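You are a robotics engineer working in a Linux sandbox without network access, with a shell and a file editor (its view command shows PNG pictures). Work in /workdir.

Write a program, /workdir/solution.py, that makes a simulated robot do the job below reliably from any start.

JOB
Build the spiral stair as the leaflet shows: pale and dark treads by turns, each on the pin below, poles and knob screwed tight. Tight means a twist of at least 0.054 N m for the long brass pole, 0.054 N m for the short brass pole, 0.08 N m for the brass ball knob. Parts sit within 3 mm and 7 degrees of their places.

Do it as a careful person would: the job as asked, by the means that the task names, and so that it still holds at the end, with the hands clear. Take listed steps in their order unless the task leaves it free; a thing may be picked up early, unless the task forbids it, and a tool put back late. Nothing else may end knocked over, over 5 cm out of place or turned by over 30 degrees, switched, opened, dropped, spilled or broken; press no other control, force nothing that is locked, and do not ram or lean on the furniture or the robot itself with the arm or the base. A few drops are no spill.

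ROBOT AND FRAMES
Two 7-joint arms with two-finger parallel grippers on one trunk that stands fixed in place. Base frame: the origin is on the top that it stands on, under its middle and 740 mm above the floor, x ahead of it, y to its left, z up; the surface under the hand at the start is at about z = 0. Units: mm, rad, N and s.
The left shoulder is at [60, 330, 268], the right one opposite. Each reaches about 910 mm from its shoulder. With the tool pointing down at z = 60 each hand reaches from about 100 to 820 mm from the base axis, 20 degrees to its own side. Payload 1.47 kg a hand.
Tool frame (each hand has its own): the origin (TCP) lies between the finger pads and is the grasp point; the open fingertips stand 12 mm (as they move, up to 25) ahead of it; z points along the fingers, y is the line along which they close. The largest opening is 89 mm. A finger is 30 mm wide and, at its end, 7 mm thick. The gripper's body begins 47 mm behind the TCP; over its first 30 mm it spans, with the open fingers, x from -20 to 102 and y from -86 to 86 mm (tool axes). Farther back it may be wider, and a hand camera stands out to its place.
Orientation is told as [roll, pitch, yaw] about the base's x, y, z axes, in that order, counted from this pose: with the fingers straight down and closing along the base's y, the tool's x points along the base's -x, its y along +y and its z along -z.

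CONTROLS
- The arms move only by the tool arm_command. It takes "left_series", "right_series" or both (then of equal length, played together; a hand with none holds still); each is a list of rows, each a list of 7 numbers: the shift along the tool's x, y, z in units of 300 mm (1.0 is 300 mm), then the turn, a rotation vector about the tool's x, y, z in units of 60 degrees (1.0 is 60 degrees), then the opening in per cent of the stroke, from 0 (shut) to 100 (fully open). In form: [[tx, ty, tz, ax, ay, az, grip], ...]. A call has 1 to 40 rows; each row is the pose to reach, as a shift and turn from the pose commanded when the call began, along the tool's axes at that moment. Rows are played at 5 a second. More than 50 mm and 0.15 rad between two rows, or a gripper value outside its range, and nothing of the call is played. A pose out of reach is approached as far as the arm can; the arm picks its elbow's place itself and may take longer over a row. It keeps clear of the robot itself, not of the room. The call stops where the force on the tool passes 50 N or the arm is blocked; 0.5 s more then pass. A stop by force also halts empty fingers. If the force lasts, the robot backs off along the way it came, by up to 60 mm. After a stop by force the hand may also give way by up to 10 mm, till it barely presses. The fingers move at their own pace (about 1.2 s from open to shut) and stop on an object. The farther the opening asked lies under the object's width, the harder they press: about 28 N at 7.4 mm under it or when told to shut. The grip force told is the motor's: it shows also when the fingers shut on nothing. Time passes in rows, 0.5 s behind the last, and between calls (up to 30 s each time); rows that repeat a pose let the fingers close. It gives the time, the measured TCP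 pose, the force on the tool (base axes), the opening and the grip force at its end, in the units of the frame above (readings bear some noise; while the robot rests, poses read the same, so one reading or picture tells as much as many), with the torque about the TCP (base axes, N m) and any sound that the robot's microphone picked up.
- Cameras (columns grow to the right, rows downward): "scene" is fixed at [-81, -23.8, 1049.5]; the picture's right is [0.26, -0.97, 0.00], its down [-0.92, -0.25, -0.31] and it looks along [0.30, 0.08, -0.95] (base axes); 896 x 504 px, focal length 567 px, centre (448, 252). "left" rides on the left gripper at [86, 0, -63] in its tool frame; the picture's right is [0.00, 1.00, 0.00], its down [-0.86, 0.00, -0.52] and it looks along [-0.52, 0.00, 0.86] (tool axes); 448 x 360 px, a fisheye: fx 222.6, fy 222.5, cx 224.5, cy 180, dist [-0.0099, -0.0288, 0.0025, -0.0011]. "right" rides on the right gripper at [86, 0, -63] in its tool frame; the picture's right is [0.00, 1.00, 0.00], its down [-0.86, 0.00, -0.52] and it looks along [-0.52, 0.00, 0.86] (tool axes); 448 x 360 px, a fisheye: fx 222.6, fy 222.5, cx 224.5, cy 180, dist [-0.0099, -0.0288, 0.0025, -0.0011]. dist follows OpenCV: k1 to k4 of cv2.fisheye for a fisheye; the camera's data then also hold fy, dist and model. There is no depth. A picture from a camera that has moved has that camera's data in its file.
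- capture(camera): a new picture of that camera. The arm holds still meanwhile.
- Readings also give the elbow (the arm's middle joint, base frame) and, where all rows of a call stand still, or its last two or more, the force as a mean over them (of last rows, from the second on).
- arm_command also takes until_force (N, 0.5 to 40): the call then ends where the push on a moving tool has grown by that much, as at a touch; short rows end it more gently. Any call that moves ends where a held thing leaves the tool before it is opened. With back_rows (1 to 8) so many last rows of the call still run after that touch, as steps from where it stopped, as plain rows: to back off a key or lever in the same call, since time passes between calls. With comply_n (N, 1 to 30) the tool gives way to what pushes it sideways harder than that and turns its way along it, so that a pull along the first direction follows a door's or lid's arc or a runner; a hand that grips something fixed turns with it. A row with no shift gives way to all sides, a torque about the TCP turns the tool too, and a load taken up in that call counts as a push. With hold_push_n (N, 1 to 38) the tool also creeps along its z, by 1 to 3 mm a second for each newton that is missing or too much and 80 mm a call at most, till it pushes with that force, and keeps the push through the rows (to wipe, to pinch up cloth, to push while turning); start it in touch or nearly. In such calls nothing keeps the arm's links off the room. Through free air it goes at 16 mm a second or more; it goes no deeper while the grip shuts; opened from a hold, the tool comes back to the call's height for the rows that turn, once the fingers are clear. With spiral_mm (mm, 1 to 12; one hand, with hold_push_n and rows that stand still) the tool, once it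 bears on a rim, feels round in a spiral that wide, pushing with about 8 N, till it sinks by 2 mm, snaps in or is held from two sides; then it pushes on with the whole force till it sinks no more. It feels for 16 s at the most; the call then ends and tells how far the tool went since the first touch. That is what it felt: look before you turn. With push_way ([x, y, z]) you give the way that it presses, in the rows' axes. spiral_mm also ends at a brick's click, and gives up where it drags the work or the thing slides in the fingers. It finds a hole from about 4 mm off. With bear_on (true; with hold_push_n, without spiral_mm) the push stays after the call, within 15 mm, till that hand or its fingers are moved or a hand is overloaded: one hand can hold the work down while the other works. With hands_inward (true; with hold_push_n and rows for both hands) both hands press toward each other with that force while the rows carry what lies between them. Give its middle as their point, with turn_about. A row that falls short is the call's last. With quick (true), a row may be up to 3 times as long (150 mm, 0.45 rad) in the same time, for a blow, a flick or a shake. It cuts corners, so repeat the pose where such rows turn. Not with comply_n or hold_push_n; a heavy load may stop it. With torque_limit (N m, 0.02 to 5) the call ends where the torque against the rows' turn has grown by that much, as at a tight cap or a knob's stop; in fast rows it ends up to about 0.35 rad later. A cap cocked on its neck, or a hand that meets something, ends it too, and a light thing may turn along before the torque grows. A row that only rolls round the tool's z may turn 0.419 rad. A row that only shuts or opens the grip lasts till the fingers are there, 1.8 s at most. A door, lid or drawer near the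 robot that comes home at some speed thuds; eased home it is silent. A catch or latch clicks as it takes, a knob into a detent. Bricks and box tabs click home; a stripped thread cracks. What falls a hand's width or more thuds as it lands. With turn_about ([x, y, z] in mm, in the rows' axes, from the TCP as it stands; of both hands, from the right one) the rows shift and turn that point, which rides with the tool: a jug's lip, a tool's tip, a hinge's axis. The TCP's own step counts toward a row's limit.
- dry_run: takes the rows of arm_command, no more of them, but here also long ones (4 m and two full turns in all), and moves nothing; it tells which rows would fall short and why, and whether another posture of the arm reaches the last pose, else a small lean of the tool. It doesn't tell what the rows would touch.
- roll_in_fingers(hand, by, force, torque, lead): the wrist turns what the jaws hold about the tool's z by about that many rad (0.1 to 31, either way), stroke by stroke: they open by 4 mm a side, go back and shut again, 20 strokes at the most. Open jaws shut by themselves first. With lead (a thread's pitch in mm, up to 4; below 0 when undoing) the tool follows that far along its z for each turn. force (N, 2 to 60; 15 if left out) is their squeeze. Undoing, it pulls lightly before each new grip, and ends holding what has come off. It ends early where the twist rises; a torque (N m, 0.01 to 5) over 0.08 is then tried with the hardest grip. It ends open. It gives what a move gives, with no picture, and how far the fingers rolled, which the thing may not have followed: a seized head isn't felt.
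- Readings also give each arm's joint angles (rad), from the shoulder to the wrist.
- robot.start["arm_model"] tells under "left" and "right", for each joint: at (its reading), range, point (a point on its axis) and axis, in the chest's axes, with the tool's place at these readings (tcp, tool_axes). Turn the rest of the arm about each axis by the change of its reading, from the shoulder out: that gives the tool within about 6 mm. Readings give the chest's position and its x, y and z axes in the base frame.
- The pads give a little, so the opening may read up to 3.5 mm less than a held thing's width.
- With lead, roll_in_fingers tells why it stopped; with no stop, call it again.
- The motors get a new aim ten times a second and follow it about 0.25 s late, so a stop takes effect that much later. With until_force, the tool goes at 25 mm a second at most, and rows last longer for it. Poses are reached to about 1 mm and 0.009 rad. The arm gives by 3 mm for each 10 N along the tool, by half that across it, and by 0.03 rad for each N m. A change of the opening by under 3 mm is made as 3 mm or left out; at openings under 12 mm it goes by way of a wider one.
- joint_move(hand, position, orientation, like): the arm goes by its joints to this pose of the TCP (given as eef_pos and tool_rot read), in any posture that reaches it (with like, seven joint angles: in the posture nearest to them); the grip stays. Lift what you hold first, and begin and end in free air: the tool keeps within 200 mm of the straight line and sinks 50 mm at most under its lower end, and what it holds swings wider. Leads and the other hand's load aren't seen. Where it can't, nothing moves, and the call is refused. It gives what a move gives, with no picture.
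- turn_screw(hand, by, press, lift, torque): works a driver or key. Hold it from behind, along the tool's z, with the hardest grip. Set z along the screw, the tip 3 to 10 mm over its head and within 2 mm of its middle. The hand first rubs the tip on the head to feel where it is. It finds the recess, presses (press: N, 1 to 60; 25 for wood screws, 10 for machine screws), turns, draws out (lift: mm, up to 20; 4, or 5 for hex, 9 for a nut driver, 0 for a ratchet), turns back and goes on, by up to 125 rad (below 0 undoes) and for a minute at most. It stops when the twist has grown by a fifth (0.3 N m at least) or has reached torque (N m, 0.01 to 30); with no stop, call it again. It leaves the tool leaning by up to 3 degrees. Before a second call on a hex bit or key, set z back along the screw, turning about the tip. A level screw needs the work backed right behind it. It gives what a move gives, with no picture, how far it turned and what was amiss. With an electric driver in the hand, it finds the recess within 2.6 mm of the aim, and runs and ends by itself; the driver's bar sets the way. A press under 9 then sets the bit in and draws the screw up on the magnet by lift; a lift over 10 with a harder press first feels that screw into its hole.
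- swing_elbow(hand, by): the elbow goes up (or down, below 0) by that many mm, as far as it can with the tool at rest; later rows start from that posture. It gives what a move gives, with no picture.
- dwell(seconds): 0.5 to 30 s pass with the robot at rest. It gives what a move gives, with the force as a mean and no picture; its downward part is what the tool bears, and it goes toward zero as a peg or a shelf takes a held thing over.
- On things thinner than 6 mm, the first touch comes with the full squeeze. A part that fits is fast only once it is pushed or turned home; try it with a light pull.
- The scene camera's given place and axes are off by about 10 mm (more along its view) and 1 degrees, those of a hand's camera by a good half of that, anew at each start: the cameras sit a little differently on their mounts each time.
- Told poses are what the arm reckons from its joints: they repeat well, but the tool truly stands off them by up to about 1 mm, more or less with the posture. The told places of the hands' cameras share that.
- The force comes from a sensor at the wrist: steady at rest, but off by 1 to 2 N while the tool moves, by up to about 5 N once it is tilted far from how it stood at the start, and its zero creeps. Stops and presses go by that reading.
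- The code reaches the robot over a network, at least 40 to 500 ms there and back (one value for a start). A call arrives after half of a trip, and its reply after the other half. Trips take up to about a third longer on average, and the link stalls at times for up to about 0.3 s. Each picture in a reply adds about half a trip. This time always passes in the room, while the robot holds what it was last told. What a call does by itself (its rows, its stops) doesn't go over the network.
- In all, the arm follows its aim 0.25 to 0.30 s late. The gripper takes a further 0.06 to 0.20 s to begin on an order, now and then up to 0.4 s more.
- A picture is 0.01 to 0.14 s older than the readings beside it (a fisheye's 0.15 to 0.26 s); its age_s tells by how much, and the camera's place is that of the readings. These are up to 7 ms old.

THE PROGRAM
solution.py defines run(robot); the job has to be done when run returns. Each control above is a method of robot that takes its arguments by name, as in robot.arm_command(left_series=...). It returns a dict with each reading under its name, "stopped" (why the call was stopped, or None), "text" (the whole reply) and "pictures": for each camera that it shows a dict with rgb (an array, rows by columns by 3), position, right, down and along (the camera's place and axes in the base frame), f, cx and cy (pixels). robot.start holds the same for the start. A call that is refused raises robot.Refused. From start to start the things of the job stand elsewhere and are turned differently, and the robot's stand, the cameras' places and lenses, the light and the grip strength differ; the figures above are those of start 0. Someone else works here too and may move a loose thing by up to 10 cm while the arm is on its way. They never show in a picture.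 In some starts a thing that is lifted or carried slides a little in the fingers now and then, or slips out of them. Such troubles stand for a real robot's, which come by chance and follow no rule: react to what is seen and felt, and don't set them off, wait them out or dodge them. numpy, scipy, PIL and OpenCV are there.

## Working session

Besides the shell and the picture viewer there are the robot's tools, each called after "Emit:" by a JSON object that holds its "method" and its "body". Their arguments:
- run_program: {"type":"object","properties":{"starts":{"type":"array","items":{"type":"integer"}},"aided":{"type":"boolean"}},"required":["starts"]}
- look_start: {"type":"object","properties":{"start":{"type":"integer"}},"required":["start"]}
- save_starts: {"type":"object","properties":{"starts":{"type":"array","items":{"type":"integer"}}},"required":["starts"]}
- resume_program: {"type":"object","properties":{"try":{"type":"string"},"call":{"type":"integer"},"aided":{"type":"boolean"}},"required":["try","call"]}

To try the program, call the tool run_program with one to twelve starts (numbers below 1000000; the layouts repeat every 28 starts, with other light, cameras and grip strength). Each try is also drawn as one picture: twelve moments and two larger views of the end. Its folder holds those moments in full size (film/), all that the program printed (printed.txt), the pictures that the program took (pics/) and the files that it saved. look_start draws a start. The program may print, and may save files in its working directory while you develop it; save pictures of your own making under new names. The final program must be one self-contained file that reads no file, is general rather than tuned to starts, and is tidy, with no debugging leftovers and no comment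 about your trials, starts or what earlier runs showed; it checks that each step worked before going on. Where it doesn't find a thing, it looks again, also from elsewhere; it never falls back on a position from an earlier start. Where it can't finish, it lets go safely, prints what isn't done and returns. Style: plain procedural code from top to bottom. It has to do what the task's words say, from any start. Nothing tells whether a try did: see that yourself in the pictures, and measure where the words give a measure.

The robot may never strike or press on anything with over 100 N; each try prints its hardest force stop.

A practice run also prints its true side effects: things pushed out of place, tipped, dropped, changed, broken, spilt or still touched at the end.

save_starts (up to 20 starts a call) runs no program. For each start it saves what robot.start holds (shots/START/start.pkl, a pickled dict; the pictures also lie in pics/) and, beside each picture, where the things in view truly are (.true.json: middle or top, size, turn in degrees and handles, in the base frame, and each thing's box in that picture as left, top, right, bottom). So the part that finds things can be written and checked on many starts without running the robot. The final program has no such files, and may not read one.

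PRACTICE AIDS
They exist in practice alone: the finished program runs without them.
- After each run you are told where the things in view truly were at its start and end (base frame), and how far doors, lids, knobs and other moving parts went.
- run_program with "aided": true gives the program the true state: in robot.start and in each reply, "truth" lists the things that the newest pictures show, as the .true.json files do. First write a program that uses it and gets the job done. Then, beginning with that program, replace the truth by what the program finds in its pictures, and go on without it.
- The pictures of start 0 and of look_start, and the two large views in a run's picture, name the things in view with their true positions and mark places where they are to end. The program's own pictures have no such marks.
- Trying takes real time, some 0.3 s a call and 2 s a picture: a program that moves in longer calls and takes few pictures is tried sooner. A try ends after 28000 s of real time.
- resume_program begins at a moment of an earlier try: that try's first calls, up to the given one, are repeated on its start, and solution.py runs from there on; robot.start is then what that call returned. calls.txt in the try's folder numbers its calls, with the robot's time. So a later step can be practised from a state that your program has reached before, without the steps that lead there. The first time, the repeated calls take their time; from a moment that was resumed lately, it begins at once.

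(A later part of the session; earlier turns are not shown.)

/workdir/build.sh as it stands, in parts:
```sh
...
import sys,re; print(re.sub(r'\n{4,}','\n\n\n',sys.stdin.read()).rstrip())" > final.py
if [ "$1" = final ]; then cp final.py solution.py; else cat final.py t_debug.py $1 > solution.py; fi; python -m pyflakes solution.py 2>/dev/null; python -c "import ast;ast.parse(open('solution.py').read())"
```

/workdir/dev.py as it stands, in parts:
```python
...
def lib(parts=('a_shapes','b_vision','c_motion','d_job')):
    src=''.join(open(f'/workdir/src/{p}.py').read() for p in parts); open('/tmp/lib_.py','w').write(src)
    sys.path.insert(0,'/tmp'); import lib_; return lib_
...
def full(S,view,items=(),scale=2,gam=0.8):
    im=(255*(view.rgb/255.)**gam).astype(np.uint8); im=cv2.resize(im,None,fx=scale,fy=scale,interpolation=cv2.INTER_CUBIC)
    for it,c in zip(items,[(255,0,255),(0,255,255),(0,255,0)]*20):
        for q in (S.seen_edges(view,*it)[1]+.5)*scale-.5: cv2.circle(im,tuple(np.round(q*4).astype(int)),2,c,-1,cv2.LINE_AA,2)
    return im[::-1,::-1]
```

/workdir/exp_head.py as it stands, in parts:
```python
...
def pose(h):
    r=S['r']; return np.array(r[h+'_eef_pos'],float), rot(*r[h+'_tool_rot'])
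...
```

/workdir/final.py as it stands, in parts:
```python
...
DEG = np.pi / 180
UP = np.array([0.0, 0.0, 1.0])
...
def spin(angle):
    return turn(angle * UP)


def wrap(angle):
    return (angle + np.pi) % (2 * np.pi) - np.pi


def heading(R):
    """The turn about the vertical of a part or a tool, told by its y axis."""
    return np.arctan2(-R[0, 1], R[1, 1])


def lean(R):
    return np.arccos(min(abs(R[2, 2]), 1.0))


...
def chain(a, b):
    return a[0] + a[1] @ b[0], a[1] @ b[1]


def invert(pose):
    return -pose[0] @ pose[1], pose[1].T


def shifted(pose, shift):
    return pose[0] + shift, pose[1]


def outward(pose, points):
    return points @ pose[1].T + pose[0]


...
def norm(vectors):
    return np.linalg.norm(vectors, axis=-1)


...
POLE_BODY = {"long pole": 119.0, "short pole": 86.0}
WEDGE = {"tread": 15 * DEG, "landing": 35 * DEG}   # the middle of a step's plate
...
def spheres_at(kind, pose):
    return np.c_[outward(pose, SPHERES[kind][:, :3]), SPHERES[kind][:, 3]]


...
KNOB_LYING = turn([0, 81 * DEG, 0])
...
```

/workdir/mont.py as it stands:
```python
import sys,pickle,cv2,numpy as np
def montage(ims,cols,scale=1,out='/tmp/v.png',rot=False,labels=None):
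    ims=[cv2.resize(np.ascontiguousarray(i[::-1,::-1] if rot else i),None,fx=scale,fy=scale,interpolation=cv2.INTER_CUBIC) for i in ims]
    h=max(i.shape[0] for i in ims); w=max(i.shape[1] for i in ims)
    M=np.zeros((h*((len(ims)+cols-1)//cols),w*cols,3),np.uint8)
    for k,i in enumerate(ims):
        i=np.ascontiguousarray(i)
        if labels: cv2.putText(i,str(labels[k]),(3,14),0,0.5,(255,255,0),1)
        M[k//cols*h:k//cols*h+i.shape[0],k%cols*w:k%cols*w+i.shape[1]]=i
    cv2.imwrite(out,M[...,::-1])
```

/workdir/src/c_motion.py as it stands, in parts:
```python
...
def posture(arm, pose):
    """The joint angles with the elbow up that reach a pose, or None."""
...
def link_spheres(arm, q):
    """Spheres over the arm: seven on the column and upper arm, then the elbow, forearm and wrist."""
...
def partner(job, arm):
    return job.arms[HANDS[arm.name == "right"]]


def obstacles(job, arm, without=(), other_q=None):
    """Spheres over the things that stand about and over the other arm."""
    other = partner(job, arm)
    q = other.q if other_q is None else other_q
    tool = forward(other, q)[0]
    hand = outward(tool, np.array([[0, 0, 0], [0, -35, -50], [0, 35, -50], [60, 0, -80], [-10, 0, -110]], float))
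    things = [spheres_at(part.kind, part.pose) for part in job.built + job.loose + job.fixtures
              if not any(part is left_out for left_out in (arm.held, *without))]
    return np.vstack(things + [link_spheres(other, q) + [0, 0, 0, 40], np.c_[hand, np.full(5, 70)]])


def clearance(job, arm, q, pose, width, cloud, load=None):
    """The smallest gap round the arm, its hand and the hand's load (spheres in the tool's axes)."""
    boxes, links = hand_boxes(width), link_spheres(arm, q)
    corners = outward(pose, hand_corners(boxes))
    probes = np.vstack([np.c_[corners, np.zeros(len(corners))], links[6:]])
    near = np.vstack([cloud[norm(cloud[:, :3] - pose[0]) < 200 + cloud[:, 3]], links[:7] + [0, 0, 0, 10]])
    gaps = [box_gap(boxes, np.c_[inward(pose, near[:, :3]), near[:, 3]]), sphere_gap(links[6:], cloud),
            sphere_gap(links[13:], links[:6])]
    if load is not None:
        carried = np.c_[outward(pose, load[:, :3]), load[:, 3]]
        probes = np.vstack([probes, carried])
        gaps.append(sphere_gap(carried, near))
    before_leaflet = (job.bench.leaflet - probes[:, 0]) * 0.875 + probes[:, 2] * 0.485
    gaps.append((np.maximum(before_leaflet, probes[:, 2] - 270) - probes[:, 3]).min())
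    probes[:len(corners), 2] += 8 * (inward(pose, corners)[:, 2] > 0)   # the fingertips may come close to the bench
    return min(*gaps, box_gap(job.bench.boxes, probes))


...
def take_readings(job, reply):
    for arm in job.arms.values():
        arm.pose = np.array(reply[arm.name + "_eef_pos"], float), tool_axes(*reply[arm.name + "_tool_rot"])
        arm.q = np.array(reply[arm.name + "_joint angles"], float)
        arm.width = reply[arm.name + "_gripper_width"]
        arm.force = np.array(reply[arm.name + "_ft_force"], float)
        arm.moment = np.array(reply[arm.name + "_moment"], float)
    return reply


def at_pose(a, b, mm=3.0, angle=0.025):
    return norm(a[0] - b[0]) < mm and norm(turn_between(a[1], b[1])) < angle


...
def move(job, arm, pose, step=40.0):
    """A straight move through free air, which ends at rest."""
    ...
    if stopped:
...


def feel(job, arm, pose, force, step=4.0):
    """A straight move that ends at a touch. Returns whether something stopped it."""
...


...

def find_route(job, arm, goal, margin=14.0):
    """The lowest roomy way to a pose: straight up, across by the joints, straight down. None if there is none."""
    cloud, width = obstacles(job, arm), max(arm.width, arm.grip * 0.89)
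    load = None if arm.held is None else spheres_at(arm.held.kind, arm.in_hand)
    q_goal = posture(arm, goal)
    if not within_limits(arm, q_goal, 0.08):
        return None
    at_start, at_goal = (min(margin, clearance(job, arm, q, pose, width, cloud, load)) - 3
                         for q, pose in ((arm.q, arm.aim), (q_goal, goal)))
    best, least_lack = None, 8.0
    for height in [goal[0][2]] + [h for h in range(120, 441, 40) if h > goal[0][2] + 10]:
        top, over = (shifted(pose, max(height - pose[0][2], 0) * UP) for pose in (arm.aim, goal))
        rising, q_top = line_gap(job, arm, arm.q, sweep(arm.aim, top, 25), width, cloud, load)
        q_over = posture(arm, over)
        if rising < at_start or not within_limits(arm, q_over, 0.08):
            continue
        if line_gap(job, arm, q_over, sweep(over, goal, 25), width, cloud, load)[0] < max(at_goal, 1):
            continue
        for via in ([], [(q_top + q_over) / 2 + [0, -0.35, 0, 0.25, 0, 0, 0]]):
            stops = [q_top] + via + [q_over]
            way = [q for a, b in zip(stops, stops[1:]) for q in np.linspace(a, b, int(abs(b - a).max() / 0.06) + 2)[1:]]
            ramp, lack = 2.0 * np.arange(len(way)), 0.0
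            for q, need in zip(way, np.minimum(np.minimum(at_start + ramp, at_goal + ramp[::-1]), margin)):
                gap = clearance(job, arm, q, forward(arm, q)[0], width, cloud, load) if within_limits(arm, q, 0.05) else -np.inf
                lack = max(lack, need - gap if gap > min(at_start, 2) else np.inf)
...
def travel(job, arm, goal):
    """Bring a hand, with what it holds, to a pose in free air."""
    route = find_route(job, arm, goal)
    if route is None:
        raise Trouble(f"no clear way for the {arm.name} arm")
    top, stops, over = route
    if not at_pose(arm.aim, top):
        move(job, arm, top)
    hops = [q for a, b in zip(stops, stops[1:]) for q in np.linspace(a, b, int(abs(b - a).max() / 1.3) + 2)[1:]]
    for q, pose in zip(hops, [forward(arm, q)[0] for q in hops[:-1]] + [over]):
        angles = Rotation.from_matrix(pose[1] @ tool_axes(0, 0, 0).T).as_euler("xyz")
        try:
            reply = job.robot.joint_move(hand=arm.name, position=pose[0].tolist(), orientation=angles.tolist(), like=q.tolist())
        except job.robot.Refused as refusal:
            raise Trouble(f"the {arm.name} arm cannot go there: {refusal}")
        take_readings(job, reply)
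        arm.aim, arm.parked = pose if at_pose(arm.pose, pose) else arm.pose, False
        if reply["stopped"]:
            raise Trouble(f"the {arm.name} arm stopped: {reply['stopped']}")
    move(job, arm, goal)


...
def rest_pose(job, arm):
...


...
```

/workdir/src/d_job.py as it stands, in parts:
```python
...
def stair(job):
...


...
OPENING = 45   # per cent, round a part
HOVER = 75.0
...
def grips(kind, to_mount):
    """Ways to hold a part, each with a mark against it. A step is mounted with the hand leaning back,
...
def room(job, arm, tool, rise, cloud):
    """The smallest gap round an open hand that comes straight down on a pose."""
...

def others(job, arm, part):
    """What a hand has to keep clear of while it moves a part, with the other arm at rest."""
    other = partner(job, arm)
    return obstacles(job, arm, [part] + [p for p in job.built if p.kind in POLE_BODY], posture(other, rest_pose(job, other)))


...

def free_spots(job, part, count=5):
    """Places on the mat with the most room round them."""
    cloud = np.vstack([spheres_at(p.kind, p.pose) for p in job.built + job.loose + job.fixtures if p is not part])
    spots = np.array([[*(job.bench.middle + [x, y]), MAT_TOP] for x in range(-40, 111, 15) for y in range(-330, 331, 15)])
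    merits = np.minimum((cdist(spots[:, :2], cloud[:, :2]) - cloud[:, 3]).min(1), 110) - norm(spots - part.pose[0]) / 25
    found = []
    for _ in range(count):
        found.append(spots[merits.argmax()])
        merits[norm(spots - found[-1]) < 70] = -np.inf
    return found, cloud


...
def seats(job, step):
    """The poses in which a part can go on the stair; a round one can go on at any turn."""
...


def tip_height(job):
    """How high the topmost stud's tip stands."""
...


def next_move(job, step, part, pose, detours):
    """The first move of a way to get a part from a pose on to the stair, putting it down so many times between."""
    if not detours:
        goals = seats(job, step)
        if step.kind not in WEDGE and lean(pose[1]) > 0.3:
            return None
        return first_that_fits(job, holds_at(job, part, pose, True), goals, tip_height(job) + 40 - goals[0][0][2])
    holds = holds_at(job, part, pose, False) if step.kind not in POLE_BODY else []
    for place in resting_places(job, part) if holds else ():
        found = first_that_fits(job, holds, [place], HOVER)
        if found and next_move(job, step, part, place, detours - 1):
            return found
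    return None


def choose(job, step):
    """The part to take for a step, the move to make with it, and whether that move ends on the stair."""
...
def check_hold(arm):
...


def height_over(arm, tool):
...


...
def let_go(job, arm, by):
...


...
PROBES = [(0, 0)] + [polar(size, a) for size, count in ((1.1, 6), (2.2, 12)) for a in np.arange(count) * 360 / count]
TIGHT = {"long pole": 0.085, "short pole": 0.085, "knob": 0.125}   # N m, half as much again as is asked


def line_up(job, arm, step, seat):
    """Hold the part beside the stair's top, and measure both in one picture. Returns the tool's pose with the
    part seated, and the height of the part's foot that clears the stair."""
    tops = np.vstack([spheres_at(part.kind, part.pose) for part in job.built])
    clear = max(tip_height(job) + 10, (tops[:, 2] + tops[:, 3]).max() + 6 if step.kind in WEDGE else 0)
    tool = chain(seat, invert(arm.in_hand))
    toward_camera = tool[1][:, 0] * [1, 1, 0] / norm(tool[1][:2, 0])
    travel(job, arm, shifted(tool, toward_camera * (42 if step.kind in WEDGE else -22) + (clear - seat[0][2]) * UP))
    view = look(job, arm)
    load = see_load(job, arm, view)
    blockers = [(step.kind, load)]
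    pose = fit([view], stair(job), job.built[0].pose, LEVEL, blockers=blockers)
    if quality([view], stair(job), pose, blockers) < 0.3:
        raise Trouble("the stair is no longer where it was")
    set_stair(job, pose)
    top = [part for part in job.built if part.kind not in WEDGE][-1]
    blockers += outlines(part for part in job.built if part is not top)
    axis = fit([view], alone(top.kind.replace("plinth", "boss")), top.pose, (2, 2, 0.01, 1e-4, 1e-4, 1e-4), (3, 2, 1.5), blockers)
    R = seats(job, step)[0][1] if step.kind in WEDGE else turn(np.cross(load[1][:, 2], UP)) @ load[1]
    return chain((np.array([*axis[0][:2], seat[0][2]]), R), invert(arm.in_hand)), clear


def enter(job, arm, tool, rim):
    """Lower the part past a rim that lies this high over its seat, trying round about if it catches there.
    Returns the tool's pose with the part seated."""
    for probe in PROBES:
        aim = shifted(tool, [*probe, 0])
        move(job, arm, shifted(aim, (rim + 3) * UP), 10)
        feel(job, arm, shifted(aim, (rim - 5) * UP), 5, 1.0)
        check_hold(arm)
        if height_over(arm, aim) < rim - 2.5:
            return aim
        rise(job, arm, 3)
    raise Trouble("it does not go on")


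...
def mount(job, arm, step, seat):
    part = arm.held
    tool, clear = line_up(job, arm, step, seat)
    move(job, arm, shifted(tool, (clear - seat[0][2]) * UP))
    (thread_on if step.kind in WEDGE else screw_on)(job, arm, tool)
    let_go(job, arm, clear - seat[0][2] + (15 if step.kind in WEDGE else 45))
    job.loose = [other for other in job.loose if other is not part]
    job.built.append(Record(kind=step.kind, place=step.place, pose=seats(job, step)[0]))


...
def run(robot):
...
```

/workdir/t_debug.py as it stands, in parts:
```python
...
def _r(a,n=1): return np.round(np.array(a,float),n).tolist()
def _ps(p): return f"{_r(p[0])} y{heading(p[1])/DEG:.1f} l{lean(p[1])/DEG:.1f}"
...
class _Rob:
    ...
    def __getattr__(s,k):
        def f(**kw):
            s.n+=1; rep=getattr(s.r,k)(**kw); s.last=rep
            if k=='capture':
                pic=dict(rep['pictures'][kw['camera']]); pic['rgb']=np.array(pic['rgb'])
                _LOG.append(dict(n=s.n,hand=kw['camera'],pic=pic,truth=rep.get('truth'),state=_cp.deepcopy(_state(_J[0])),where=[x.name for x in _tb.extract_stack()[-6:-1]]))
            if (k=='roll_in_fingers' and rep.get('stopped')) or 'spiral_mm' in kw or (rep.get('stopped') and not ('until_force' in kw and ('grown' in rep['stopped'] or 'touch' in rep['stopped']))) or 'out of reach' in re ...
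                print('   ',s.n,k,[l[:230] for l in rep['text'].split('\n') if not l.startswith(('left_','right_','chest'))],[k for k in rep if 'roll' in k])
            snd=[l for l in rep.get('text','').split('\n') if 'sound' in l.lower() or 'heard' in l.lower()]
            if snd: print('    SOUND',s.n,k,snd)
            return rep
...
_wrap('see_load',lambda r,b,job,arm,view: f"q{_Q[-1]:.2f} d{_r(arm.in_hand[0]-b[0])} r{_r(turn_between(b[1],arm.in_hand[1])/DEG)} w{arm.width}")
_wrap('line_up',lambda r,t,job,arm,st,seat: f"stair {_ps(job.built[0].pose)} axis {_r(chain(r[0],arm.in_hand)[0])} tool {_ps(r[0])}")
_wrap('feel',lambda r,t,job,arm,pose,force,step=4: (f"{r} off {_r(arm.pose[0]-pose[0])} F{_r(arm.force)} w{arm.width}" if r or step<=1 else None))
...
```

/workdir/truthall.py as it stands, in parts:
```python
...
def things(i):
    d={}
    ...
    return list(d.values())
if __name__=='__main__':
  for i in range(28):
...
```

Emit:
{"method": "run_program", "body": {"starts": [0,1,2], "aided": true}}

```text
start 0: the program ran to its end; ended at 546 s after 262 calls; force stops 0; side effects: none; picture: runs/023_start0/film.png
truly, at the start (base frame, mm): pale maple tread middle [206.0, -242.0, 42.0], turned 114.0 degrees; dark walnut tread middle [172.0, 109.0, 32.0], turned -132.0 degrees; pale maple tread middle [361.0, -122.0, 42.0], turned -15.0 degrees; dark walnut tread middle [458.0, 249.0, 42.0], turned -130.0 degrees; pale maple tread middle [459.0, 124.0, 42.0], turned -74.0 degrees; dark walnut tread middle [171.0, -36.0, 34.0], turned 62.0 degrees; pale maple tread middle [256.0, 278.0, 42.0], turned -15.0 degrees; dark walnut tread middle [337.0, -240.0, 42.0], turned -6.0 degrees; pale maple tread middle [466.0, -122.0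, 42.0], turned -15.0 degrees; dark walnut tread middle [345.0, 296.0, 42.0], turned 88.0 degrees; pale maple tread middle [351.0, 179.0, 42.0], turned -152.0 degrees; railed landing middle [471.0, -233.0, 45.0], turned -143.0 degrees; long brass pole middle [438.0, 365.0, 74.0], turned 90.0 degrees; short brass pole middle [382.0, 365.0, 58.0], turned 90.0 degrees; brass ball knob middle [308.0, 386.0, 21.0], turned -80.0 degrees; teal t-shirt middle [304.0, 545.0, 34.0], its own corners (two of the hem, then the upper outer ends) [[373.0, 545.0, 2.0], [316.0, 545.0, 1.0], [275.0, 639.0, 1.0], [363.0, 463.0, 5.0]], the middle of its top edge [213.0, 550.0, 2.0], 21% lying open
truly, at the end (base frame, mm): pale maple tread middle [206.0, -242.0, 42.0], turned 114.0 degrees; dark walnut tread middle [172.0, 109.0, 32.0], turned -132.0 degrees; pale maple tread middle [297.0, 37.0, 71.0], turned 120.0 degrees; dark walnut tread middle [458.0, 249.0, 42.0], turned -130.0 degrees; pale maple tread middle [296.0, 4.0, 105.0], turned -179.0 degrees; dark walnut tread middle [292.0, 20.0, 88.0], turned 150.0 degrees; dark walnut tread middle [338.0, -240.0, 42.0], turned -6.0 degrees; pale maple tread middle [324.0, -13.0, 139.0], turned -120.0 degrees; dark walnut tread middle [308.0, -8.0, 122.0], turned -149.0 degrees; pale maple tread middle [351.0, 179.0, 42.0], turned -153.0 degrees; railed landing middle [471.0, -233.0, 45.0], turned -143.0 degrees; yellow duster middle [384.0, -495.0, 16.0], its own corners [[398.0, -523.0, 1.0], [309.0, -489.0, 1.0], [391.0, -546.0, 21.0], [520.0, -530.0, 1.0]], 28% lying open; slate plinth middle [325.0, 20.0, 29.0], turned -90.0 degrees; stair job board middle [360.0, 20.0, 16.0], turned -90.0 degrees; stair leaflet middle [641.0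, -7.0, 133.0], turned -91.0 degrees
...........................................................................................................................................................................................................................................................................................................................................................................................................................................................................................................................................................................................................................................................................................................................................................................................................................................................................................................................................................................................................................................................................................................................................................................................................................................................................................................................................................................................................................................................................................................................................................................................................................................................................................................................................................................................................................................................................................................................................................................................................................................................................................................................................................................................................................................................................................................................................................................................................................................................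..........................................................................................................
END calls 262 real 452 left 9

start 1: the program ran to its end; ended at 695 s after 306 calls; force stops 0; side effects: none; picture: runs/023_start1/film.png
truly, at the start (base frame, mm): pale maple tread middle [256.0, -372.0, 42.0], turned -15.0 degrees; dark walnut tread middle [256.0, 28.0, 42.0], turned -15.0 degrees; pale maple tread middle [361.0, -272.0, 42.0], turned -15.0 degrees; dark walnut tread middle [506.0, 182.0, 42.0], turned 158.0 degrees; pale maple tread middle [470.0, -31.0, 42.0], turned 101.0 degrees; dark walnut tread middle [173.0, -218.0, 35.0], turned 60.0 degrees; pale maple tread middle [256.0, 128.0, 42.0], turned -15.0 degrees; dark walnut tread middle [361.0, -372.0, 42.0], turned -15.0 degrees; pale maple tread middle [472.0, -181.0, 42.0], turned -73.0 degrees; dark walnut tread middle [361.0, 128.0, 42.0], turned -15.0 degrees; pale maple tread middle [361.0, 28.0, 42.0], turned -15.0 degrees; railed landing middle [492.0, -449.0, 45.0], turned -73.0 degrees; long brass pole middle [438.0, 215.0, 74.0], turned 90.0 degrees; short brass pole middle [382.0, 215.0, 58.0], turned 90.0 degrees; brass ball knob middle [316.0, 234.0, 21.0], turned 175.0 degrees; slate plinth middle [325.0, -130.0, 29.0], turned -90.0 degrees
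truly, at the end (base frame, mm): pale maple tread middle [256.0, -372.0, 42.0], turned -15.0 degrees; dark walnut tread middle [292.0, -130.0, 88.0], turned 151.0 degrees; pale maple tread middle [324.0, -162.0, 139.0], turned -119.0 degrees; dark walnut tread middle [506.0, 182.0, 42.0], turned 158.0 degrees; pale maple tread middle [470.0, -31.0, 42.0], turned 101.0 degrees; dark walnut tread middle [173.0, -218.0, 35.0], turned 60.0 degrees; pale maple tread middle [256.0, 128.0, 42.0], turned -15.0 degrees; dark walnut tread middle [401.0, -310.0, 42.0], turned -1.0 degrees; pale maple tread middle [296.0, -113.0, 71.0], turned 120.0 degrees; dark walnut tread middle [308.0, -158.0, 122.0], turned -148.0 degrees; pale maple tread middle [296.0, -146.0, 105.0], turned -179.0 degrees; railed landing middle [492.0, -449.0, 45.0], turned -73.0 degrees; long brass pole middle [324.0, -129.0, 103.0], turned 91.0 degrees; short brass pole middle [382.0, 215.0, 58.0], turned 90.0 degrees; brass ball knob middle [316.0, 232.0, 21.0], turned -135.0 degrees; slate plinth middle [324.0, -129.0, 29.0], turned -90.0 degrees
.................................................................................................................................................................................................................................................................................................................................................................................................................................................................................................................................................................................................................................................................................................................................................................................................................................................................................................................................................................................................................................................................................................................................................................................................................................................................................................................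....................................................................................................................................................................................................................................................................................................................................................................................................................................................................................................................................................................................................................................................................................................................................................................................................................................................................................................................................................................................................................................................................................................................................................................................................................................................
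END calls 306 real 495 left 9

start 2: the program ran to its end; ended at 720 s after 370 calls; force stops 0; side effects: none; picture: runs/023_start2/film.png
truly, at the start (base frame, mm): pale maple tread middle [236.0, -352.0, 42.0], turned 117.0 degrees; dark walnut tread middle [256.0, 78.0, 42.0], turned -15.0 degrees; pale maple tread middle [361.0, -222.0, 42.0], turned -15.0 degrees; dark walnut tread middle [506.0, 217.0, 42.0], turned -178.0 degrees; pale maple tread middle [469.0, 24.0, 42.0], turned -134.0 degrees; dark walnut tread middle [181.0, -225.0, 40.0], turned -144.0 degrees; pale maple tread middle [256.0, 178.0, 42.0], turned -15.0 degrees; dark walnut tread middle [361.0, -322.0, 42.0], turned -15.0 degrees; pale maple tread middle [466.0, -222.0, 42.0], turned -15.0 degrees; dark walnut tread middle [361.0, 178.0, 42.0], turned -15.0 degrees; pale maple tread middle [361.0, 78.0, 42.0], turned -15.0 degrees; railed landing middle [474.0, -323.0, 45.0], turned -35.0 degrees; long brass pole middle [438.0, 265.0, 74.0], turned 90.0 degrees; short brass pole middle [382.0, 265.0, 58.0], turned 90.0 degrees; brass ball knob middle [303.0, 249.0, 21.0], turned -103.0 degrees; slate plinth middle [325.0, -80.0, 29.0], turned -90.0 degrees
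truly, at the end (base frame, mm): pale maple tread middle [236.0, -352.0, 42.0], turned 117.0 degrees; dark walnut tread middle [308.0, -108.0, 122.0], turned -149.0 degrees; pale maple tread middle [297.0, -64.0, 71.0], turned 120.0 degrees; dark walnut tread middle [506.0, 217.0, 42.0], turned -178.0 degrees; pale maple tread middle [469.0, 24.0, 42.0], turned -134.0 degrees; dark walnut tread middle [292.0, -80.0, 88.0], turned 151.0 degrees; dark walnut tread middle [361.0, -324.0, 42.0], turned -15.0 degrees; pale maple tread middle [296.0, -96.0, 105.0], turned -179.0 degrees; dark walnut tread middle [361.0, 178.0, 42.0], turned -15.0 degrees; railed landing middle [474.0, -323.0, 45.0], turned -35.0 degrees; slate plinth middle [324.0, -80.0, 29.0], turned -90.0 degrees; yellow duster middle [384.0, -595.0, 16.0], its own corners [[398.0, -622.0, 1.0], [309.0, -589.0, 1.0], [392.0, -646.0, 21.0], [520.0, -630.0, 1.0]], 28% lying open; stair job board middle [360.0, -80.0, 16.0], turned -90.0 degrees; stair leaflet middle [644.0, -85.0, 133.0], turned -90.0 degrees
.............................................................................................................................................................................................................................................................................................................................................................................................................................................................................................................................................................................................................................................................................................................................................................................................................................................................................................................................................................................................................................................................................................................................................................................................................................................................................................................................................................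........................................................................................................................................................................................................................................................................................................................................................................................................................................................................................................................................................................................................................................................................................................................................................................................................................................................................................................................................................................................................................................................................................................................................................................................................
END calls 370 real 554 left 9
```

```bash
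cd /workdir; grep -v '^\.\.\.' runs/023_start0/printed.txt | cut -c1-200 | sed 's/\[\([0-9]*\)\]/\1/' | head -70; for i in 1 2; do grep -v '^\.\.\.' runs/023_start$i/printed.txt | grep -v 'line_up\|pick_up\|feel\|see_load'| cut -c1-200 | tail -32; done
```

```text
  55 take_stock True 12v 13s stair [324.4, 19.4, 10.0] y0.2 l0.0 tre0.81/1.5 tre0.82/1.4 tre0.80/1.4 tre0.75/1.7 tre0.79/0.4 tre0.71/1.5 tre0.70/0.4 tre0.75/1.5 tre0.72/0.5 tre0.69/0.8 lan0.70 tre0.
  55 choose long pole: [437.5, 366.1, 9.2] y-0.0 l0.1 left grip y30 l0 final True 0.1s
  68 pick_up [437.7, 364.9, 9.2] y1.8 l0.1 q0.59 w12.1
  72 see_load q0.61 d[-0.7, -0.6, -0.4] r[0.1, 0.3, -0.0] w12.1
  72 line_up stair [324.6, 20.3, 10.0] y0.8 l0.0 axis [324.0, 19.9, 39.0] tool [322.3, 19.1, 148.5] y30.0 l0.1
  75 feel False off [0.2, 0.1, 0.0] F[0.2, -0.4, -1.2] w12.1
    77 roll_in_fingers ['time: 205.6', 'fingers rolled: 2.321', 'strokes: 3', 'stopped: the twist at the wrist rose to the torque asked for'] ['fingers rolled']
long pole is on
  79 choose tread 1: [329.7, -130.8, 10.8] y-14.5 l0.8 right grip y-165 l26 final True 0.1s
  91 pick_up [329.7, -130.8, 10.8] y-14.6 l0.5 q0.81 w24.0
  98 see_load q0.93 d[-0.9, -0.4, 1.1] r[-0.4, 0.6, -0.4] w24.0
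  98 line_up stair [325.0, 19.2, 10.0] y0.2 l0.0 axis [324.9, 19.2, 39.0] tool [335.7, 9.2, 70.9] y-45.0 l25.6
  102 feel False off [0.4, 0.1, 2.5] F[-1.3, -1.0, 3.0] w24.0
    105 arm_command ['time: 254.0', "right joints allow a turn about the tool's z of: [4.887, -1.047]", "stopped in row 9 (right hand): the force on the tool changed by as much as was asked; the comma
  105 feel True off [-0.4, 0.1, 2.7] F[-0.1, -0.3, -0.3] w24.0
    108 arm_command ['time: 259.1', "right joints allow a turn about the tool's z of: [4.887, -1.047]", "stopped in row 9 (right hand): the force on the tool changed by as much as was asked; the comma
  108 feel True off [0.5, 0.3, 3.8] F[-0.2, -0.6, -0.1] w24.0
    111 arm_command ['time: 264.3', "right joints allow a turn about the tool's z of: [4.887, -1.047]", "stopped in row 9 (right hand): the force on the tool changed by as much as was asked; the comma
  111 feel True off [0.4, -0.2, 2.1] F[-0.1, -0.9, -0.3] w24.0
  114 feel False off [0.3, -0.6, 2.5] F[-0.9, -4.8, 4.8] w24.0
tread 1 is on
  116 choose tread 2: [181.0, -69.6, 2.8] y60.3 l15.5 left grip y-120 l26 final True 0.0s
  128 pick_up [180.2, -68.6, 2.7] y60.1 l18.8 q0.56 w23.5
  132 see_load q0.77 d[0.1, 0.8, -0.1] r[-0.2, 0.6, -0.5] w23.5
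  132 line_up stair [324.1, 20.3, 10.0] y-0.1 l0.0 axis [324.9, 20.5, 56.0] tool [337.9, 27.6, 86.6] y29.5 l25.2
  136 feel False off [-0.3, -0.4, 2.5] F[-1.8, 0.2, 4.4] w23.5
    139 arm_command ['time: 319.1', "left joints allow a turn about the tool's z of: [0.698, -5.236]", "stopped in row 8 (left hand): the force on the tool changed by as much as was asked; the command
  139 feel True off [0.3, -0.0, 4.6] F[0.0, 0.0, 0.9] w23.5
    142 arm_command ['time: 324.3', "left joints allow a turn about the tool's z of: [0.698, -5.236]", "stopped in row 9 (left hand): the force on the tool changed by as much as was asked; the command
  142 feel True off [-0.9, -1.0, 2.6] F[-0.1, -0.3, 0.5] w23.5
    145 arm_command ['time: 329.5', "left joints allow a turn about the tool's z of: [0.698, -5.236]", "stopped in row 9 (left hand): the force on the tool changed by as much as was asked; the command
  145 feel True off [0.7, 0.3, 3.3] F[-0.5, -0.8, 0.9] w23.5
  148 feel False off [0.0, 0.3, 0.0] F[0.1, -0.6, 0.5] w23.5
    151 arm_command ['time: 344.3', "left joints allow a turn about the tool's z of: [0.698, -5.411]", "stopped in row 12 (left hand): the force on the tool changed by as much as was asked; the comman
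  151 feel True off [-0.3, 0.3, 2.1] F[0.5, -3.7, 1.0] w23.5
tread 2 is on
  153 choose tread 3: [437.1, 148.8, 5.8] y-74.3 l2.8 left grip y-180 l26 final True 0.1s
  161 pick_up [436.1, 147.2, 8.1] y-73.9 l1.8 q0.85 w24.0
  166 see_load q0.78 d[1.9, -0.8, -0.6] r[-0.8, -3.1, 0.2] w24.0
  166 line_up stair [323.0, 20.4, 10.0] y-0.7 l0.0 axis [323.2, 20.1, 73.0] tool [340.3, 20.5, 102.3] y-0.0 l29.3
  170 feel False off [-0.3, -0.2, 0.3] F[0.2, -0.4, -0.1] w24.0
    173 arm_command ['time: 385.6', "left joints allow a turn about the tool's z of: [0.349, -6.283]", "stopped in row 12 (left hand): the force on the tool changed by as much as was asked; the comman
  173 feel True off [0.4, -0.4, 3.2] F[-0.4, 0.0, 1.1] w24.0
tread 3 is on
  175 choose tread 4: [358.1, 267.7, 9.4] y88.5 l0.4 left grip y-135 l26 final True 0.2s
  187 pick_up [357.8, 267.1, 9.3] y88.3 l0.9 q0.79 w23.5
  194 see_load q0.81 d[-0.8, 0.3, -0.9] r[-0.1, -0.3, 0.2] w23.5
  194 line_up stair [323.9, 19.9, 10.0] y-0.0 l0.0 axis [324.6, 20.5, 90.0] tool [328.4, 34.2, 119.6] y75.2 l26.4
    198 arm_command ['time: 431.2', "left joints allow a turn about the tool's z of: [1.571, -4.712]", "stopped in row 9 (left hand): the force on the tool changed by as much as was asked; the command
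  198 feel True off [0.3, -0.5, 3.3] F[-0.6, 0.6, 0.8] w23.5
    201 arm_command ['time: 435.9', "left joints allow a turn about the tool's z of: [1.571, -4.712]", "stopped in row 8 (left hand): the force on the tool changed by as much as was asked; the command
  201 feel True off [0.2, 0.5, 4.2] F[-0.5, -0.2, 0.5] w23.5
    204 arm_command ['time: 441.0', "left joints allow a turn about the tool's z of: [1.571, -4.712]", "stopped in row 9 (left hand): the force on the tool changed by as much as was asked; the command
  204 feel True off [-0.1, -0.6, 3.0] F[-0.4, 0.0, 0.9] w23.5
    207 arm_command ['time: 446.1', "left joints allow a turn about the tool's z of: [1.571, -4.712]", "stopped in row 9 (left hand): the force on the tool changed by as much as was asked; the command
  207 feel True off [-0.3, 0.0, 3.1] F[-0.5, -0.5, 0.9] w23.5
  210 feel False off [0.3, 0.5, -0.1] F[0.6, -0.7, 0.2] w23.5
    213 arm_command ['time: 458.8', "left joints allow a turn about the tool's z of: [1.222, -4.887]", "stopped in row 12 (left hand): the force on the tool changed by as much as was asked; the comman
  213 feel True off [0.5, 0.3, 3.9] F[0.3, -1.3, 1.1] w23.5
tread 4 is on
  215 choose tread 5: [434.7, -130.4, 10.6] y-14.5 l0.4 left grip y-165 l26 final True 0.1s
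  226 pick_up [433.4, -129.5, 10.5] y-14.5 l0.0 q0.84 w24.0
  232 see_load q0.91 d[0.2, 0.5, 1.4] r[-0.9, 0.3, 0.2] w24.0
  232 line_up stair [324.0, 20.8, 10.0] y-0.2 l0.0 axis [324.1, 20.6, 107.0] tool [327.8, 35.2, 138.7] y75.2 l25.6
  236 feel False off [-0.2, -0.2, -0.3] F[-0.2, -0.1, 0.3] w24.0
    239 arm_command ['time: 505.3', "left joints allow a turn about the tool's z of: [1.396, -4.712]", "stopped in row 12 (left hand): the force on the tool changed by as much as was asked; the comman
  239 feel True off [0.3, -0.3, 3.6] F[-0.4, 0.3, 1.3] w24.0
tread 5 is on
  241 choose tread 6: [307.8, -252.9, 9.8] y-5.5 l1.7 left grip y165 l26 final True 0.1s
  252 pick_up [306.5, -251.9, 9.7] y-5.7 l2.2 q0.71 w24.0
  [237] choose tread 5: [330.1, -279.7, 9.8] y-14.2 l1.9 left grip y165 l26 final True 0.1s
    261 arm_command ['time: 604.8', "left joints allow a turn about the tool's z of: [1.222, -5.061]", "stopped in row 12 (left hand): the force on the tool changed by as much as was asked; the comman
tread 5 is on
  [263] choose tread 6: [329.6, -379.3, 9.8] y-14.4 l0.1 right grip y175 l0 final False 0.5s to [372.1, -326.2, 10.0] y-0.0 l0.0
    281 arm_command ['time: 643.6', "right joints allow a turn about the tool's z of: [2.967, -3.142]", "stopped in row 9 (right hand): the force on the tool changed by as much as was asked; the comma
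  [283] choose tread 6: [372.0, -326.0, 9.5] y0.1 l0.1 left grip y-165 l26 final True 0.1s
tread 6: no clear way for the left arm; trying again
    303 arm_command ['time: 688.8', "left joints allow a turn about the tool's z of: [4.887, -1.396]", "stopped in row 10 (left hand): the force on the tool changed by as much as was asked; the comman
on.py", line 1364, in run
    try: _run(rob)
         ~~~~^^^^^
  File "solution.py", line 1299, in run
    do_step(job, job.steps[0])
    ~~~~~~~^^^^^^^^^^^^^^^^^^^
  File "solution.py", line 1352, in do_step
    _LOG.append(dict(n=job.robot.n,state=_cp.deepcopy(_state(job)),where=['step',step.name])); return _ds(job,step)
                                                                                                      ~~~^^^^^^^^^^
  File "solution.py", line 1274, in do_step
    survey(job)
    ~~~~~~^^^^^
  File "solution.py", line 955, in survey
    park(job, partner(job, arm))
    ~~~~^^^^^^^^^^^^^^^^^^^^^^^^
  File "solution.py", line 858, in park
    travel(job, arm, rest_pose(job, arm))
    ~~~~~~^^^^^^^^^^^^^^^^^^^^^^^^^^^^^^^
  File "solution.py", line 827, in travel
    raise Trouble(f"no clear way for the {arm.name} arm")
<run_path>.Trouble: no clear way for the left arm

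calls 306 real 495 robot 694.9
END calls 306 real 495 left 9
    266 arm_command ['time: 540.8', "left joints allow a turn about the tool's z of: [5.061, -1.047]", "stopped in row 10 (left hand): the force on the tool changed by as much as was asked; the comman
  [294] take_stock False 6v 10s stair [324.1, -79.3, 10.0] y1.8 l0.0 tre0.84/1.7 tre0.80/0.5 tre0.78/1.6 tre0.78/0.7 tre0.67/1.6 tre0.72/1.4 lan0.71 tre0.73/0.4 sho0.50
  [318] take_stock True 12v 14s stair [323.9, -80.6, 10.0] y1.4 l0.0 tre0.82/1.7 tre0.81/0.5 tre0.80/1.7 tre0.67/1.6 tre0.76/0.7 tre0.77/1.4 tre0.69/0.4 lan0.70 sho0.49 kno0.76
  [318] choose tread 5: [329.4, 68.4, 10.9] y-14.6 l0.6 right grip y-165 l26 final True 0.1s
    343 arm_command ['time: 670.7', "right joints allow a turn about the tool's z of: [0.175, -5.934]", "stopped in row 12 (right hand): the force on the tool changed by as much as was asked; the comm
tread 5 is on
  [345] choose tread 6: [330.5, -328.7, 10.0] y-14.6 l0.2 left grip y150 l26 final True 0.1s
tread 6: no clear way for the left arm; trying again
on.py", line 1364, in run
    try: _run(rob)
         ~~~~^^^^^
  File "solution.py", line 1299, in run
    do_step(job, job.steps[0])
    ~~~~~~~^^^^^^^^^^^^^^^^^^^
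  File "solution.py", line 1352, in do_step
    _LOG.append(dict(n=job.robot.n,state=_cp.deepcopy(_state(job)),where=['step',step.name])); return _ds(job,step)
                                                                                                      ~~~^^^^^^^^^^
  File "solution.py", line 1274, in do_step
    survey(job)
    ~~~~~~^^^^^
  File "solution.py", line 955, in survey
    park(job, partner(job, arm))
    ~~~~^^^^^^^^^^^^^^^^^^^^^^^^
  File "solution.py", line 858, in park
    travel(job, arm, rest_pose(job, arm))
    ~~~~~~^^^^^^^^^^^^^^^^^^^^^^^^^^^^^^^
  File "solution.py", line 827, in travel
    raise Trouble(f"no clear way for the {arm.name} arm")
<run_path>.Trouble: no clear way for the left arm

calls 370 real 554 robot 719.9
END calls 370 real 554 left 9
```

```bash
cd /workdir; python - <<'E'
p='src/c_motion.py'; s=open(p).read()
a=s.index('def obstacles'); b=s.index('def clearance')
s=s[:a]+'''def things(job):
    return job.built + job.loose + job.fixtures


def obstacles(job, arm, without=()):
    """Spheres over the things that stand about and over the other arm."""
    other = partner(job, arm)
    hand = outward(other.aim, np.array([[0, 0, 0], [0, -35, -50], [0, 35, -50], [60, 0, -80], [-10, 0, -110]], float))
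    parts = [spheres_at(part.kind, part.pose) for part in things(job) if not any(part is out for out in (arm.held, *without))]
    return np.vstack(parts + [link_spheres(other, other.q) + [0, 0, 0, 40], np.c_[hand, np.full(5, 70)]])


'''+s[b:]
s=s.replace("if rising < at_start or not","if rising < min(at_start, 3) or not")
s=s.replace("[0] < max(at_goal, 1):","[0] < np.clip(at_goal, 1, 3):")
s=s.replace("def find_route(job, arm, goal, margin=14.0):","def find_route(job, arm, goal, least=6.0, margin=14.0):")
s=s.replace("best, least_lack = None, 8.0","best, least_lack = None, margin - least")
s=s.replace("    route = find_route(job, arm, goal)\n","    route = find_route(job, arm, goal, 2.0)\n")
open(p,'w').write(s)

p='src/d_job.py'; s=open(p).read()
a=s.index('def others('); b=s.index('def free_spots')
s=s[:a]+'''def imagine(job, arm, tool, part=None, grip=None):
    """The job and the arm as they would be with this hand at a pose, holding a part, and the other at rest."""
    arms = {name: Record(**vars(real)) for name, real in job.arms.items()}
    for ghost in arms.values():
        ghost.aim = tool if ghost.name == arm.name else rest_pose(job, ghost)
        ghost.q, ghost.width, ghost.grip = posture(ghost, ghost.aim), OPENING * 0.89, OPENING
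    arms[arm.name].held, arms[arm.name].in_hand = part, grip and invert(grip)
    return Record(**{**vars(job), "arms": arms}), arms[arm.name]


def holds_at(job, part, pose, to_mount):
    """The holds that have room to take a part from a pose, the best first."""
    found = []
    for arm in job.arms.values():
        cloud = obstacles(*imagine(job, arm, rest_pose(job, arm), part))
        for mark, grip in grips(part.kind, to_mount):
            tool = chain(pose, grip)
            gap = room(job, arm, tool, HOVER, cloud)
            if gap > 4:
                mark += 20 * sum(arm is other and at_pose(tool, tried, 10, 0.4) for other, tried in job.failed)
                merit = min(gap, 12) - mark - norm(tool[0] - arm.points[0]) / 60
                found.append(Record(arm=arm, grip=grip, over=shifted(tool, HOVER * UP), merit=merit))
    return sorted(found, key=lambda hold: -hold.merit)


def first_that_fits(job, part, holds, goals, on_stair):
    """The first hold with room and a clear way to bring a part to one of these poses, with that pose."""
    for hold in holds:
        ghost_job, ghost = imagine(job, hold.arm, hold.over, part, hold.grip)
        cloud = obstacles(ghost_job, ghost, [built for built in job.built if built.kind in POLE_BODY])
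        for goal in goals:
            tool = chain(goal, hold.grip)
            over = beside_stair(job, part.kind, goal, tool) if on_stair else shifted(tool, HOVER * UP)
            if (room(job, ghost, tool, over[0][2] - tool[0][2] + 15, cloud) > 5 and find_route(ghost_job, ghost, over)
                    and find_route(*imagine(job, ghost, rest_pose(job, ghost)), hold.over)):
                return Record(arm=hold.arm, grip=hold.grip, goal=goal)
    return None


'''+s[b:]
s=s.replace("for p in job.built + job.loose + job.fixtures if p is not part","for p in things(job) if p is not part")
s=s.replace('''def next_move(''','''def beside_stair(job, kind, seat, tool):
    """The tool's pose that holds a part clear over the stair and so far aside that the camera sees the stud."""
    tops = np.vstack([spheres_at(part.kind, part.pose) for part in job.built])
    clear = max(tip_height(job) + 10, (tops[:, 2] + tops[:, 3]).max() + 6 if kind in WEDGE else 0)
    toward_camera = tool[1][:, 0] * [1, 1, 0] / norm(tool[1][:2, 0])
    return shifted(tool, toward_camera * (42 if kind in WEDGE else -22) + (clear - seat[0][2]) * UP)


def next_move(''')
s=s.replace('''        goals = seats(job, step)
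        if step.kind not in WEDGE and lean(pose[1]) > 0.3:
            return None
        return first_that_fits(job, holds_at(job, part, pose, True), goals, tip_height(job) + 40 - goals[0][0][2])
''','''        holds = holds_at(job, part, pose, True) if step.kind in WEDGE or lean(pose[1]) < 0.3 else []
        return first_that_fits(job, part, holds, seats(job, step), True)
''')
s=s.replace("found = first_that_fits(job, holds, [place], HOVER)\n        if found and next_move(job, step, part, place, detours - 1):\n            return found",
"found = next_move(job, step, part, place, detours - 1) and first_that_fits(job, part, holds, [place], False)\n        if found:\n            return found")
a=s.index('    tops = np.vstack([spheres_at(part.kind, part.pose) for part in job.built])',s.index('def line_up')); b=s.index('    view = look(job, arm)',a)
s=s[:a]+'''    travel(job, arm, beside_stair(job, step.kind, seat, chain(seat, invert(arm.in_hand))))
'''+s[b:]
s=s.replace('''Returns the tool's pose with the
    part seated, and the height of the part's foot that clears the stair."""''','''Returns the tool's pose with the
    part seated."""''')
s=s.replace("R), invert(arm.in_hand)), clear","R), invert(arm.in_hand))")
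s=s.replace('''    tool, clear = line_up(job, arm, step, seat)
    move(job, arm, shifted(tool, (clear - seat[0][2]) * UP))
''','''    tool = line_up(job, arm, step, seat)
    clear = height_over(arm, tool)
    move(job, arm, shifted(tool, clear * UP))
''')
s=s.replace("let_go(job, arm, clear - seat[0][2] + (15 if step.kind in WEDGE else 45))","let_go(job, arm, clear + (15 if step.kind in WEDGE else 45))")
s=s.replace('''        move(job, arm, shifted(aim, (rim + 3) * UP), 10)
        feel(job, arm, shifted(aim, (rim - 5) * UP), 5, 1.0)
        check_hold(arm)
        if height_over(arm, aim) < rim - 2.5:
            return aim
''','''        move(job, arm, shifted(aim, (rim + 3) * UP), 10)
        unloaded = arm.force
        feel(job, arm, shifted(aim, (rim - 6.5) * UP), 6, 1.0)
        check_hold(arm)
        if height_over(arm, aim) < rim - 4.2:
            return shifted(aim, (arm.force - unloaded) * [1, 1, 0] / SIDEWAYS_STIFFNESS)
''')
s=s.replace('''TIGHT = {''','''SIDEWAYS_STIFFNESS = 2.5   # N per mm
TIGHT = {''')
open(p,'w').write(s)
p='t_debug.py'; s=open(p).read()
s=s.replace("axis {_r(chain(r[0],arm.in_hand)[0])} tool {_ps(r[0])}","axis {_r(chain(r,arm.in_hand)[0])} tool {_ps(r)}")
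s=s.replace("('grown' in rep['stopped'] or 'touch' in rep['stopped'])","'as much as was asked' in rep['stopped']")
s=s.replace(",[k for k in rep if 'roll' in k])",")")
open(p,'w').write(s)
E
cat > mockjob.py <<'E'
import sys,os; os.environ['OMP_NUM_THREADS']='1'; sys.path.insert(0,'/workdir')
from dev import *
import mock
S=lib(); from lib_ import *
class M(mock.Mock):
    def reply(s):
        r=super().reply()
        for h in s.q:
            if s.w[h]==0: r[h+'_gripper_width']=12 if 'pole' in s.job.steps[0].kind else 24
        return r
    def roll_in_fingers(s,hand,**k):
        s.w[hand]=20; r=s.reply(); r['stopped']='torque asked'; r['fingers rolled']=18; return r
def truth_parts(m):
    out=[]
    for t in m.T:
        n=t['name']; c=np.array(t['centre'],float)
        if 'tread' in n or 'landing' in n:
            R=spin(t['yaw']*DEG); k='tread' if 'tread' in n else 'landing'
            p=c-R@([28,15.4,32.] if k=='tread' else [28,27.5,35]); p[2]=np.clip(p[2],0,10)
            out.append(Record(kind=k,pose=(p,R),pale='pale' in n))
        elif 'pole' in n: out.append(Record(kind=n.replace(' brass',''),pose=(np.array([*c[:2],10]),np.eye(3))))
        elif 'knob' in n:
            R=spin(t['yaw']*DEG+KY)@KNOB_LYING if t['tilt']>40 else np.eye(3); out.append(Record(kind='knob',pose=(c-15.5*R[:,2],R)))
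    return out
KY=0
def one(i,verbose=False):
    m=M(S,i); pl=[t for t in m.T if 'plinth' in t['name']][0]['centre']; pose=(np.array([*pl[:2],10.]),np.eye(3)); log=[]
    def look(job,arm): m.job=job; return Record(arm=arm,tool=arm.pose)
    S.look=look; S.find_stair=lambda *a:(pose,1); S.calibrate=lambda v,p:p; S.fit=lambda v,g,p,*a,**k:p; S.quality=lambda *a:1
    def ts(job,v):
        if not job.loose:
            job.loose=truth_parts(m); f=[p.pose[0] for p in job.loose if 'pole' in p.kind]
            job.fixtures=[Record(kind='holder',pose=((f[0]+f[1])/2,np.eye(3)))]
            if len(job.loose)!=15: log.append(f'only{len(job.loose)}')
        return True
    S.take_stock=ts
    def ch(job,step):
        t=time.time(); r=choose(job,step); t=time.time()-t
        d=wrap(heading(r[1].grip[1])-WEDGE[step.kind]+np.pi)/DEG if step.kind in WEDGE else lean(r[1].grip[1])/DEG
        log.append(('' if r[2] else '*')+r[1].arm.name[0]+f'{d:.0f}'.replace('-0','0')+(f'({t:.0f}s)' if t>3 else '')); return r
    S.choose=ch; S.print=lambda *a:(None if a[-1]=='is on' else log.append('!'+str(a[0])[:60]))
    t=time.time()
    try: S.run(m)
    except Trouble as e: log.append('FAIL '+str(e))
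    print(i,f'{time.time()-t:.0f}s',m.calls,' '.join(log),flush=True); return m
if __name__=='__main__':
    for i in map(int,sys.argv[1:]): one(i)
E
(timeout 560 python mockjob.py $(seq 0 2 27) > /tmp/m0.txt 2>&1 &  sleep 2; timeout 560 python mockjob.py $(seq 1 2 27) > /tmp/m1.txt 2>&1; wait); sort -n /tmp/m0.txt /tmp/m1.txt | cut -c1-260
```

```text
1 13s 446 l0 r-45 l0 l-30 *r-20 r45 l0 *l-20 l30 r-30 l0 !tread 8: no hand has room to take it; trying again !tread 8: no hand has room to take it; trying again !tread 8: no hand has room to take it; trying again !tread 8: no hand has room to take it; trying a
3 12s 464 l0 r-45 r-15 r-15 l0 l0 *r-20 r0 l0 l0 l15 r15 !tread 10: no hand has room to take it; trying again !tread 10: no hand has room to take it; trying again !tread 10: no hand has room to take it; trying again !tread 10: no hand has room to take it; tryi
5 13s 424 l0 r0 r0 l-45 l0 r0 *r-20 r0 r15 l0 !tread 8: no hand has room to take it; trying again !tread 8: no hand has room to take it; trying again !tread 8: no hand has room to take it; trying again !tread 8: no hand has room to take it; trying again !tread
7 12s 472 l0 r-30 l15 l0 l45 l0 l15 r0 l0 *r-40 l-45 l0 !tread 10: no hand has room to take it; trying again !tread 10: no hand has room to take it; trying again !tread 10: no hand has room to take it; trying again !tread 10: no hand has room to take it; tryin
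9 13s 504 l0 r-45 *r-40 r0 l0 *r-20 r45 l-15 *l-20 l0 r0 l0 l0 r15 !tread 10: no hand has room to take it; trying again !tread 10: no hand has room to take it; trying again !tread 10: no hand has room to take it; trying again !tread 10: no hand has room to tak
11 14s 464 l0 r-45 l45 r0 *l0 l0 *l40 l15 l15 *r-20 l0 l0 !tread 8: no hand has room to take it; trying again !tread 8: no hand has room to take it; trying again !tread 8: no hand has room to take it; trying again !tread 8: no hand has room to take it; trying 
13 4s 115 l0 r-45 *l140 r-30 !tread 2: no clear way for the left arm; trying again FAIL no clear way for the left arm
15 13s 525 l0 r-15 r45 r0 r-15 l0 *l-40 l-30 r0 l0 *l-20 l-30 *r-40 r15 l0 !tread 11: no hand has room to take it; trying again !tread 11: no hand has room to take it; trying again !tread 11: no hand has room to take it; trying again !tread 11: no hand has roo
17 11s 487 l0 r-45 l0 l0 *r-20 r45 l0 *l-20 l0 r30 l0 l0 r15 !tread 10: no hand has room to take it; trying again !tread 10: no hand has room to take it; trying again !tread 10: no hand has room to take it; trying again !tread 10: no hand has room to take it; 
19 9s 325 l0 r0 r0 r0 l45 r15 *r-40 r30 l0 l0 *l-20 l-30 *r0 l0 !tread 9: no clear way for the right arm; trying again FAIL no clear way for the right arm
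21 16s 506 l0 r-45 r15 l0 *l-40 l0 l0 *r-40 l-45 r15 l0 l30 r0 l0 !tread 11: no hand has room to take it; trying again !tread 11: no hand has room to take it; trying again !tread 11: no hand has room to take it; trying again !tread 11: no hand has room to take
23 14s 440 l0 r30 l-15 l0 *r-40 r30 l0 *l-20 l30 r-30 l0 !tread 8: no hand has room to take it; trying again !tread 8: no hand has room to take it; trying again !tread 8: no hand has room to take it; trying again !tread 8: no hand has room to take it; trying a
25 15s 509 l0 r-45 r15 l0 l45 l15 *l20 r0 r0 l0 *r-20 r45 r15 l30 !tread 11: no hand has room to take it; trying again !tread 11: no hand has room to take it; trying again !tread 11: no hand has room to take it; trying again !tread 11: no hand has room to take
27 13s 475 l0 r-45 r0 r0 l0 l0 *l0 l-30 r0 l0 l0 *l20 l15 !tread 10: no hand has room to take it; trying again !tread 10: no hand has room to take it; trying again !tread 10: no hand has room to take it; trying again !tread 10: no hand has room to take it; try
```

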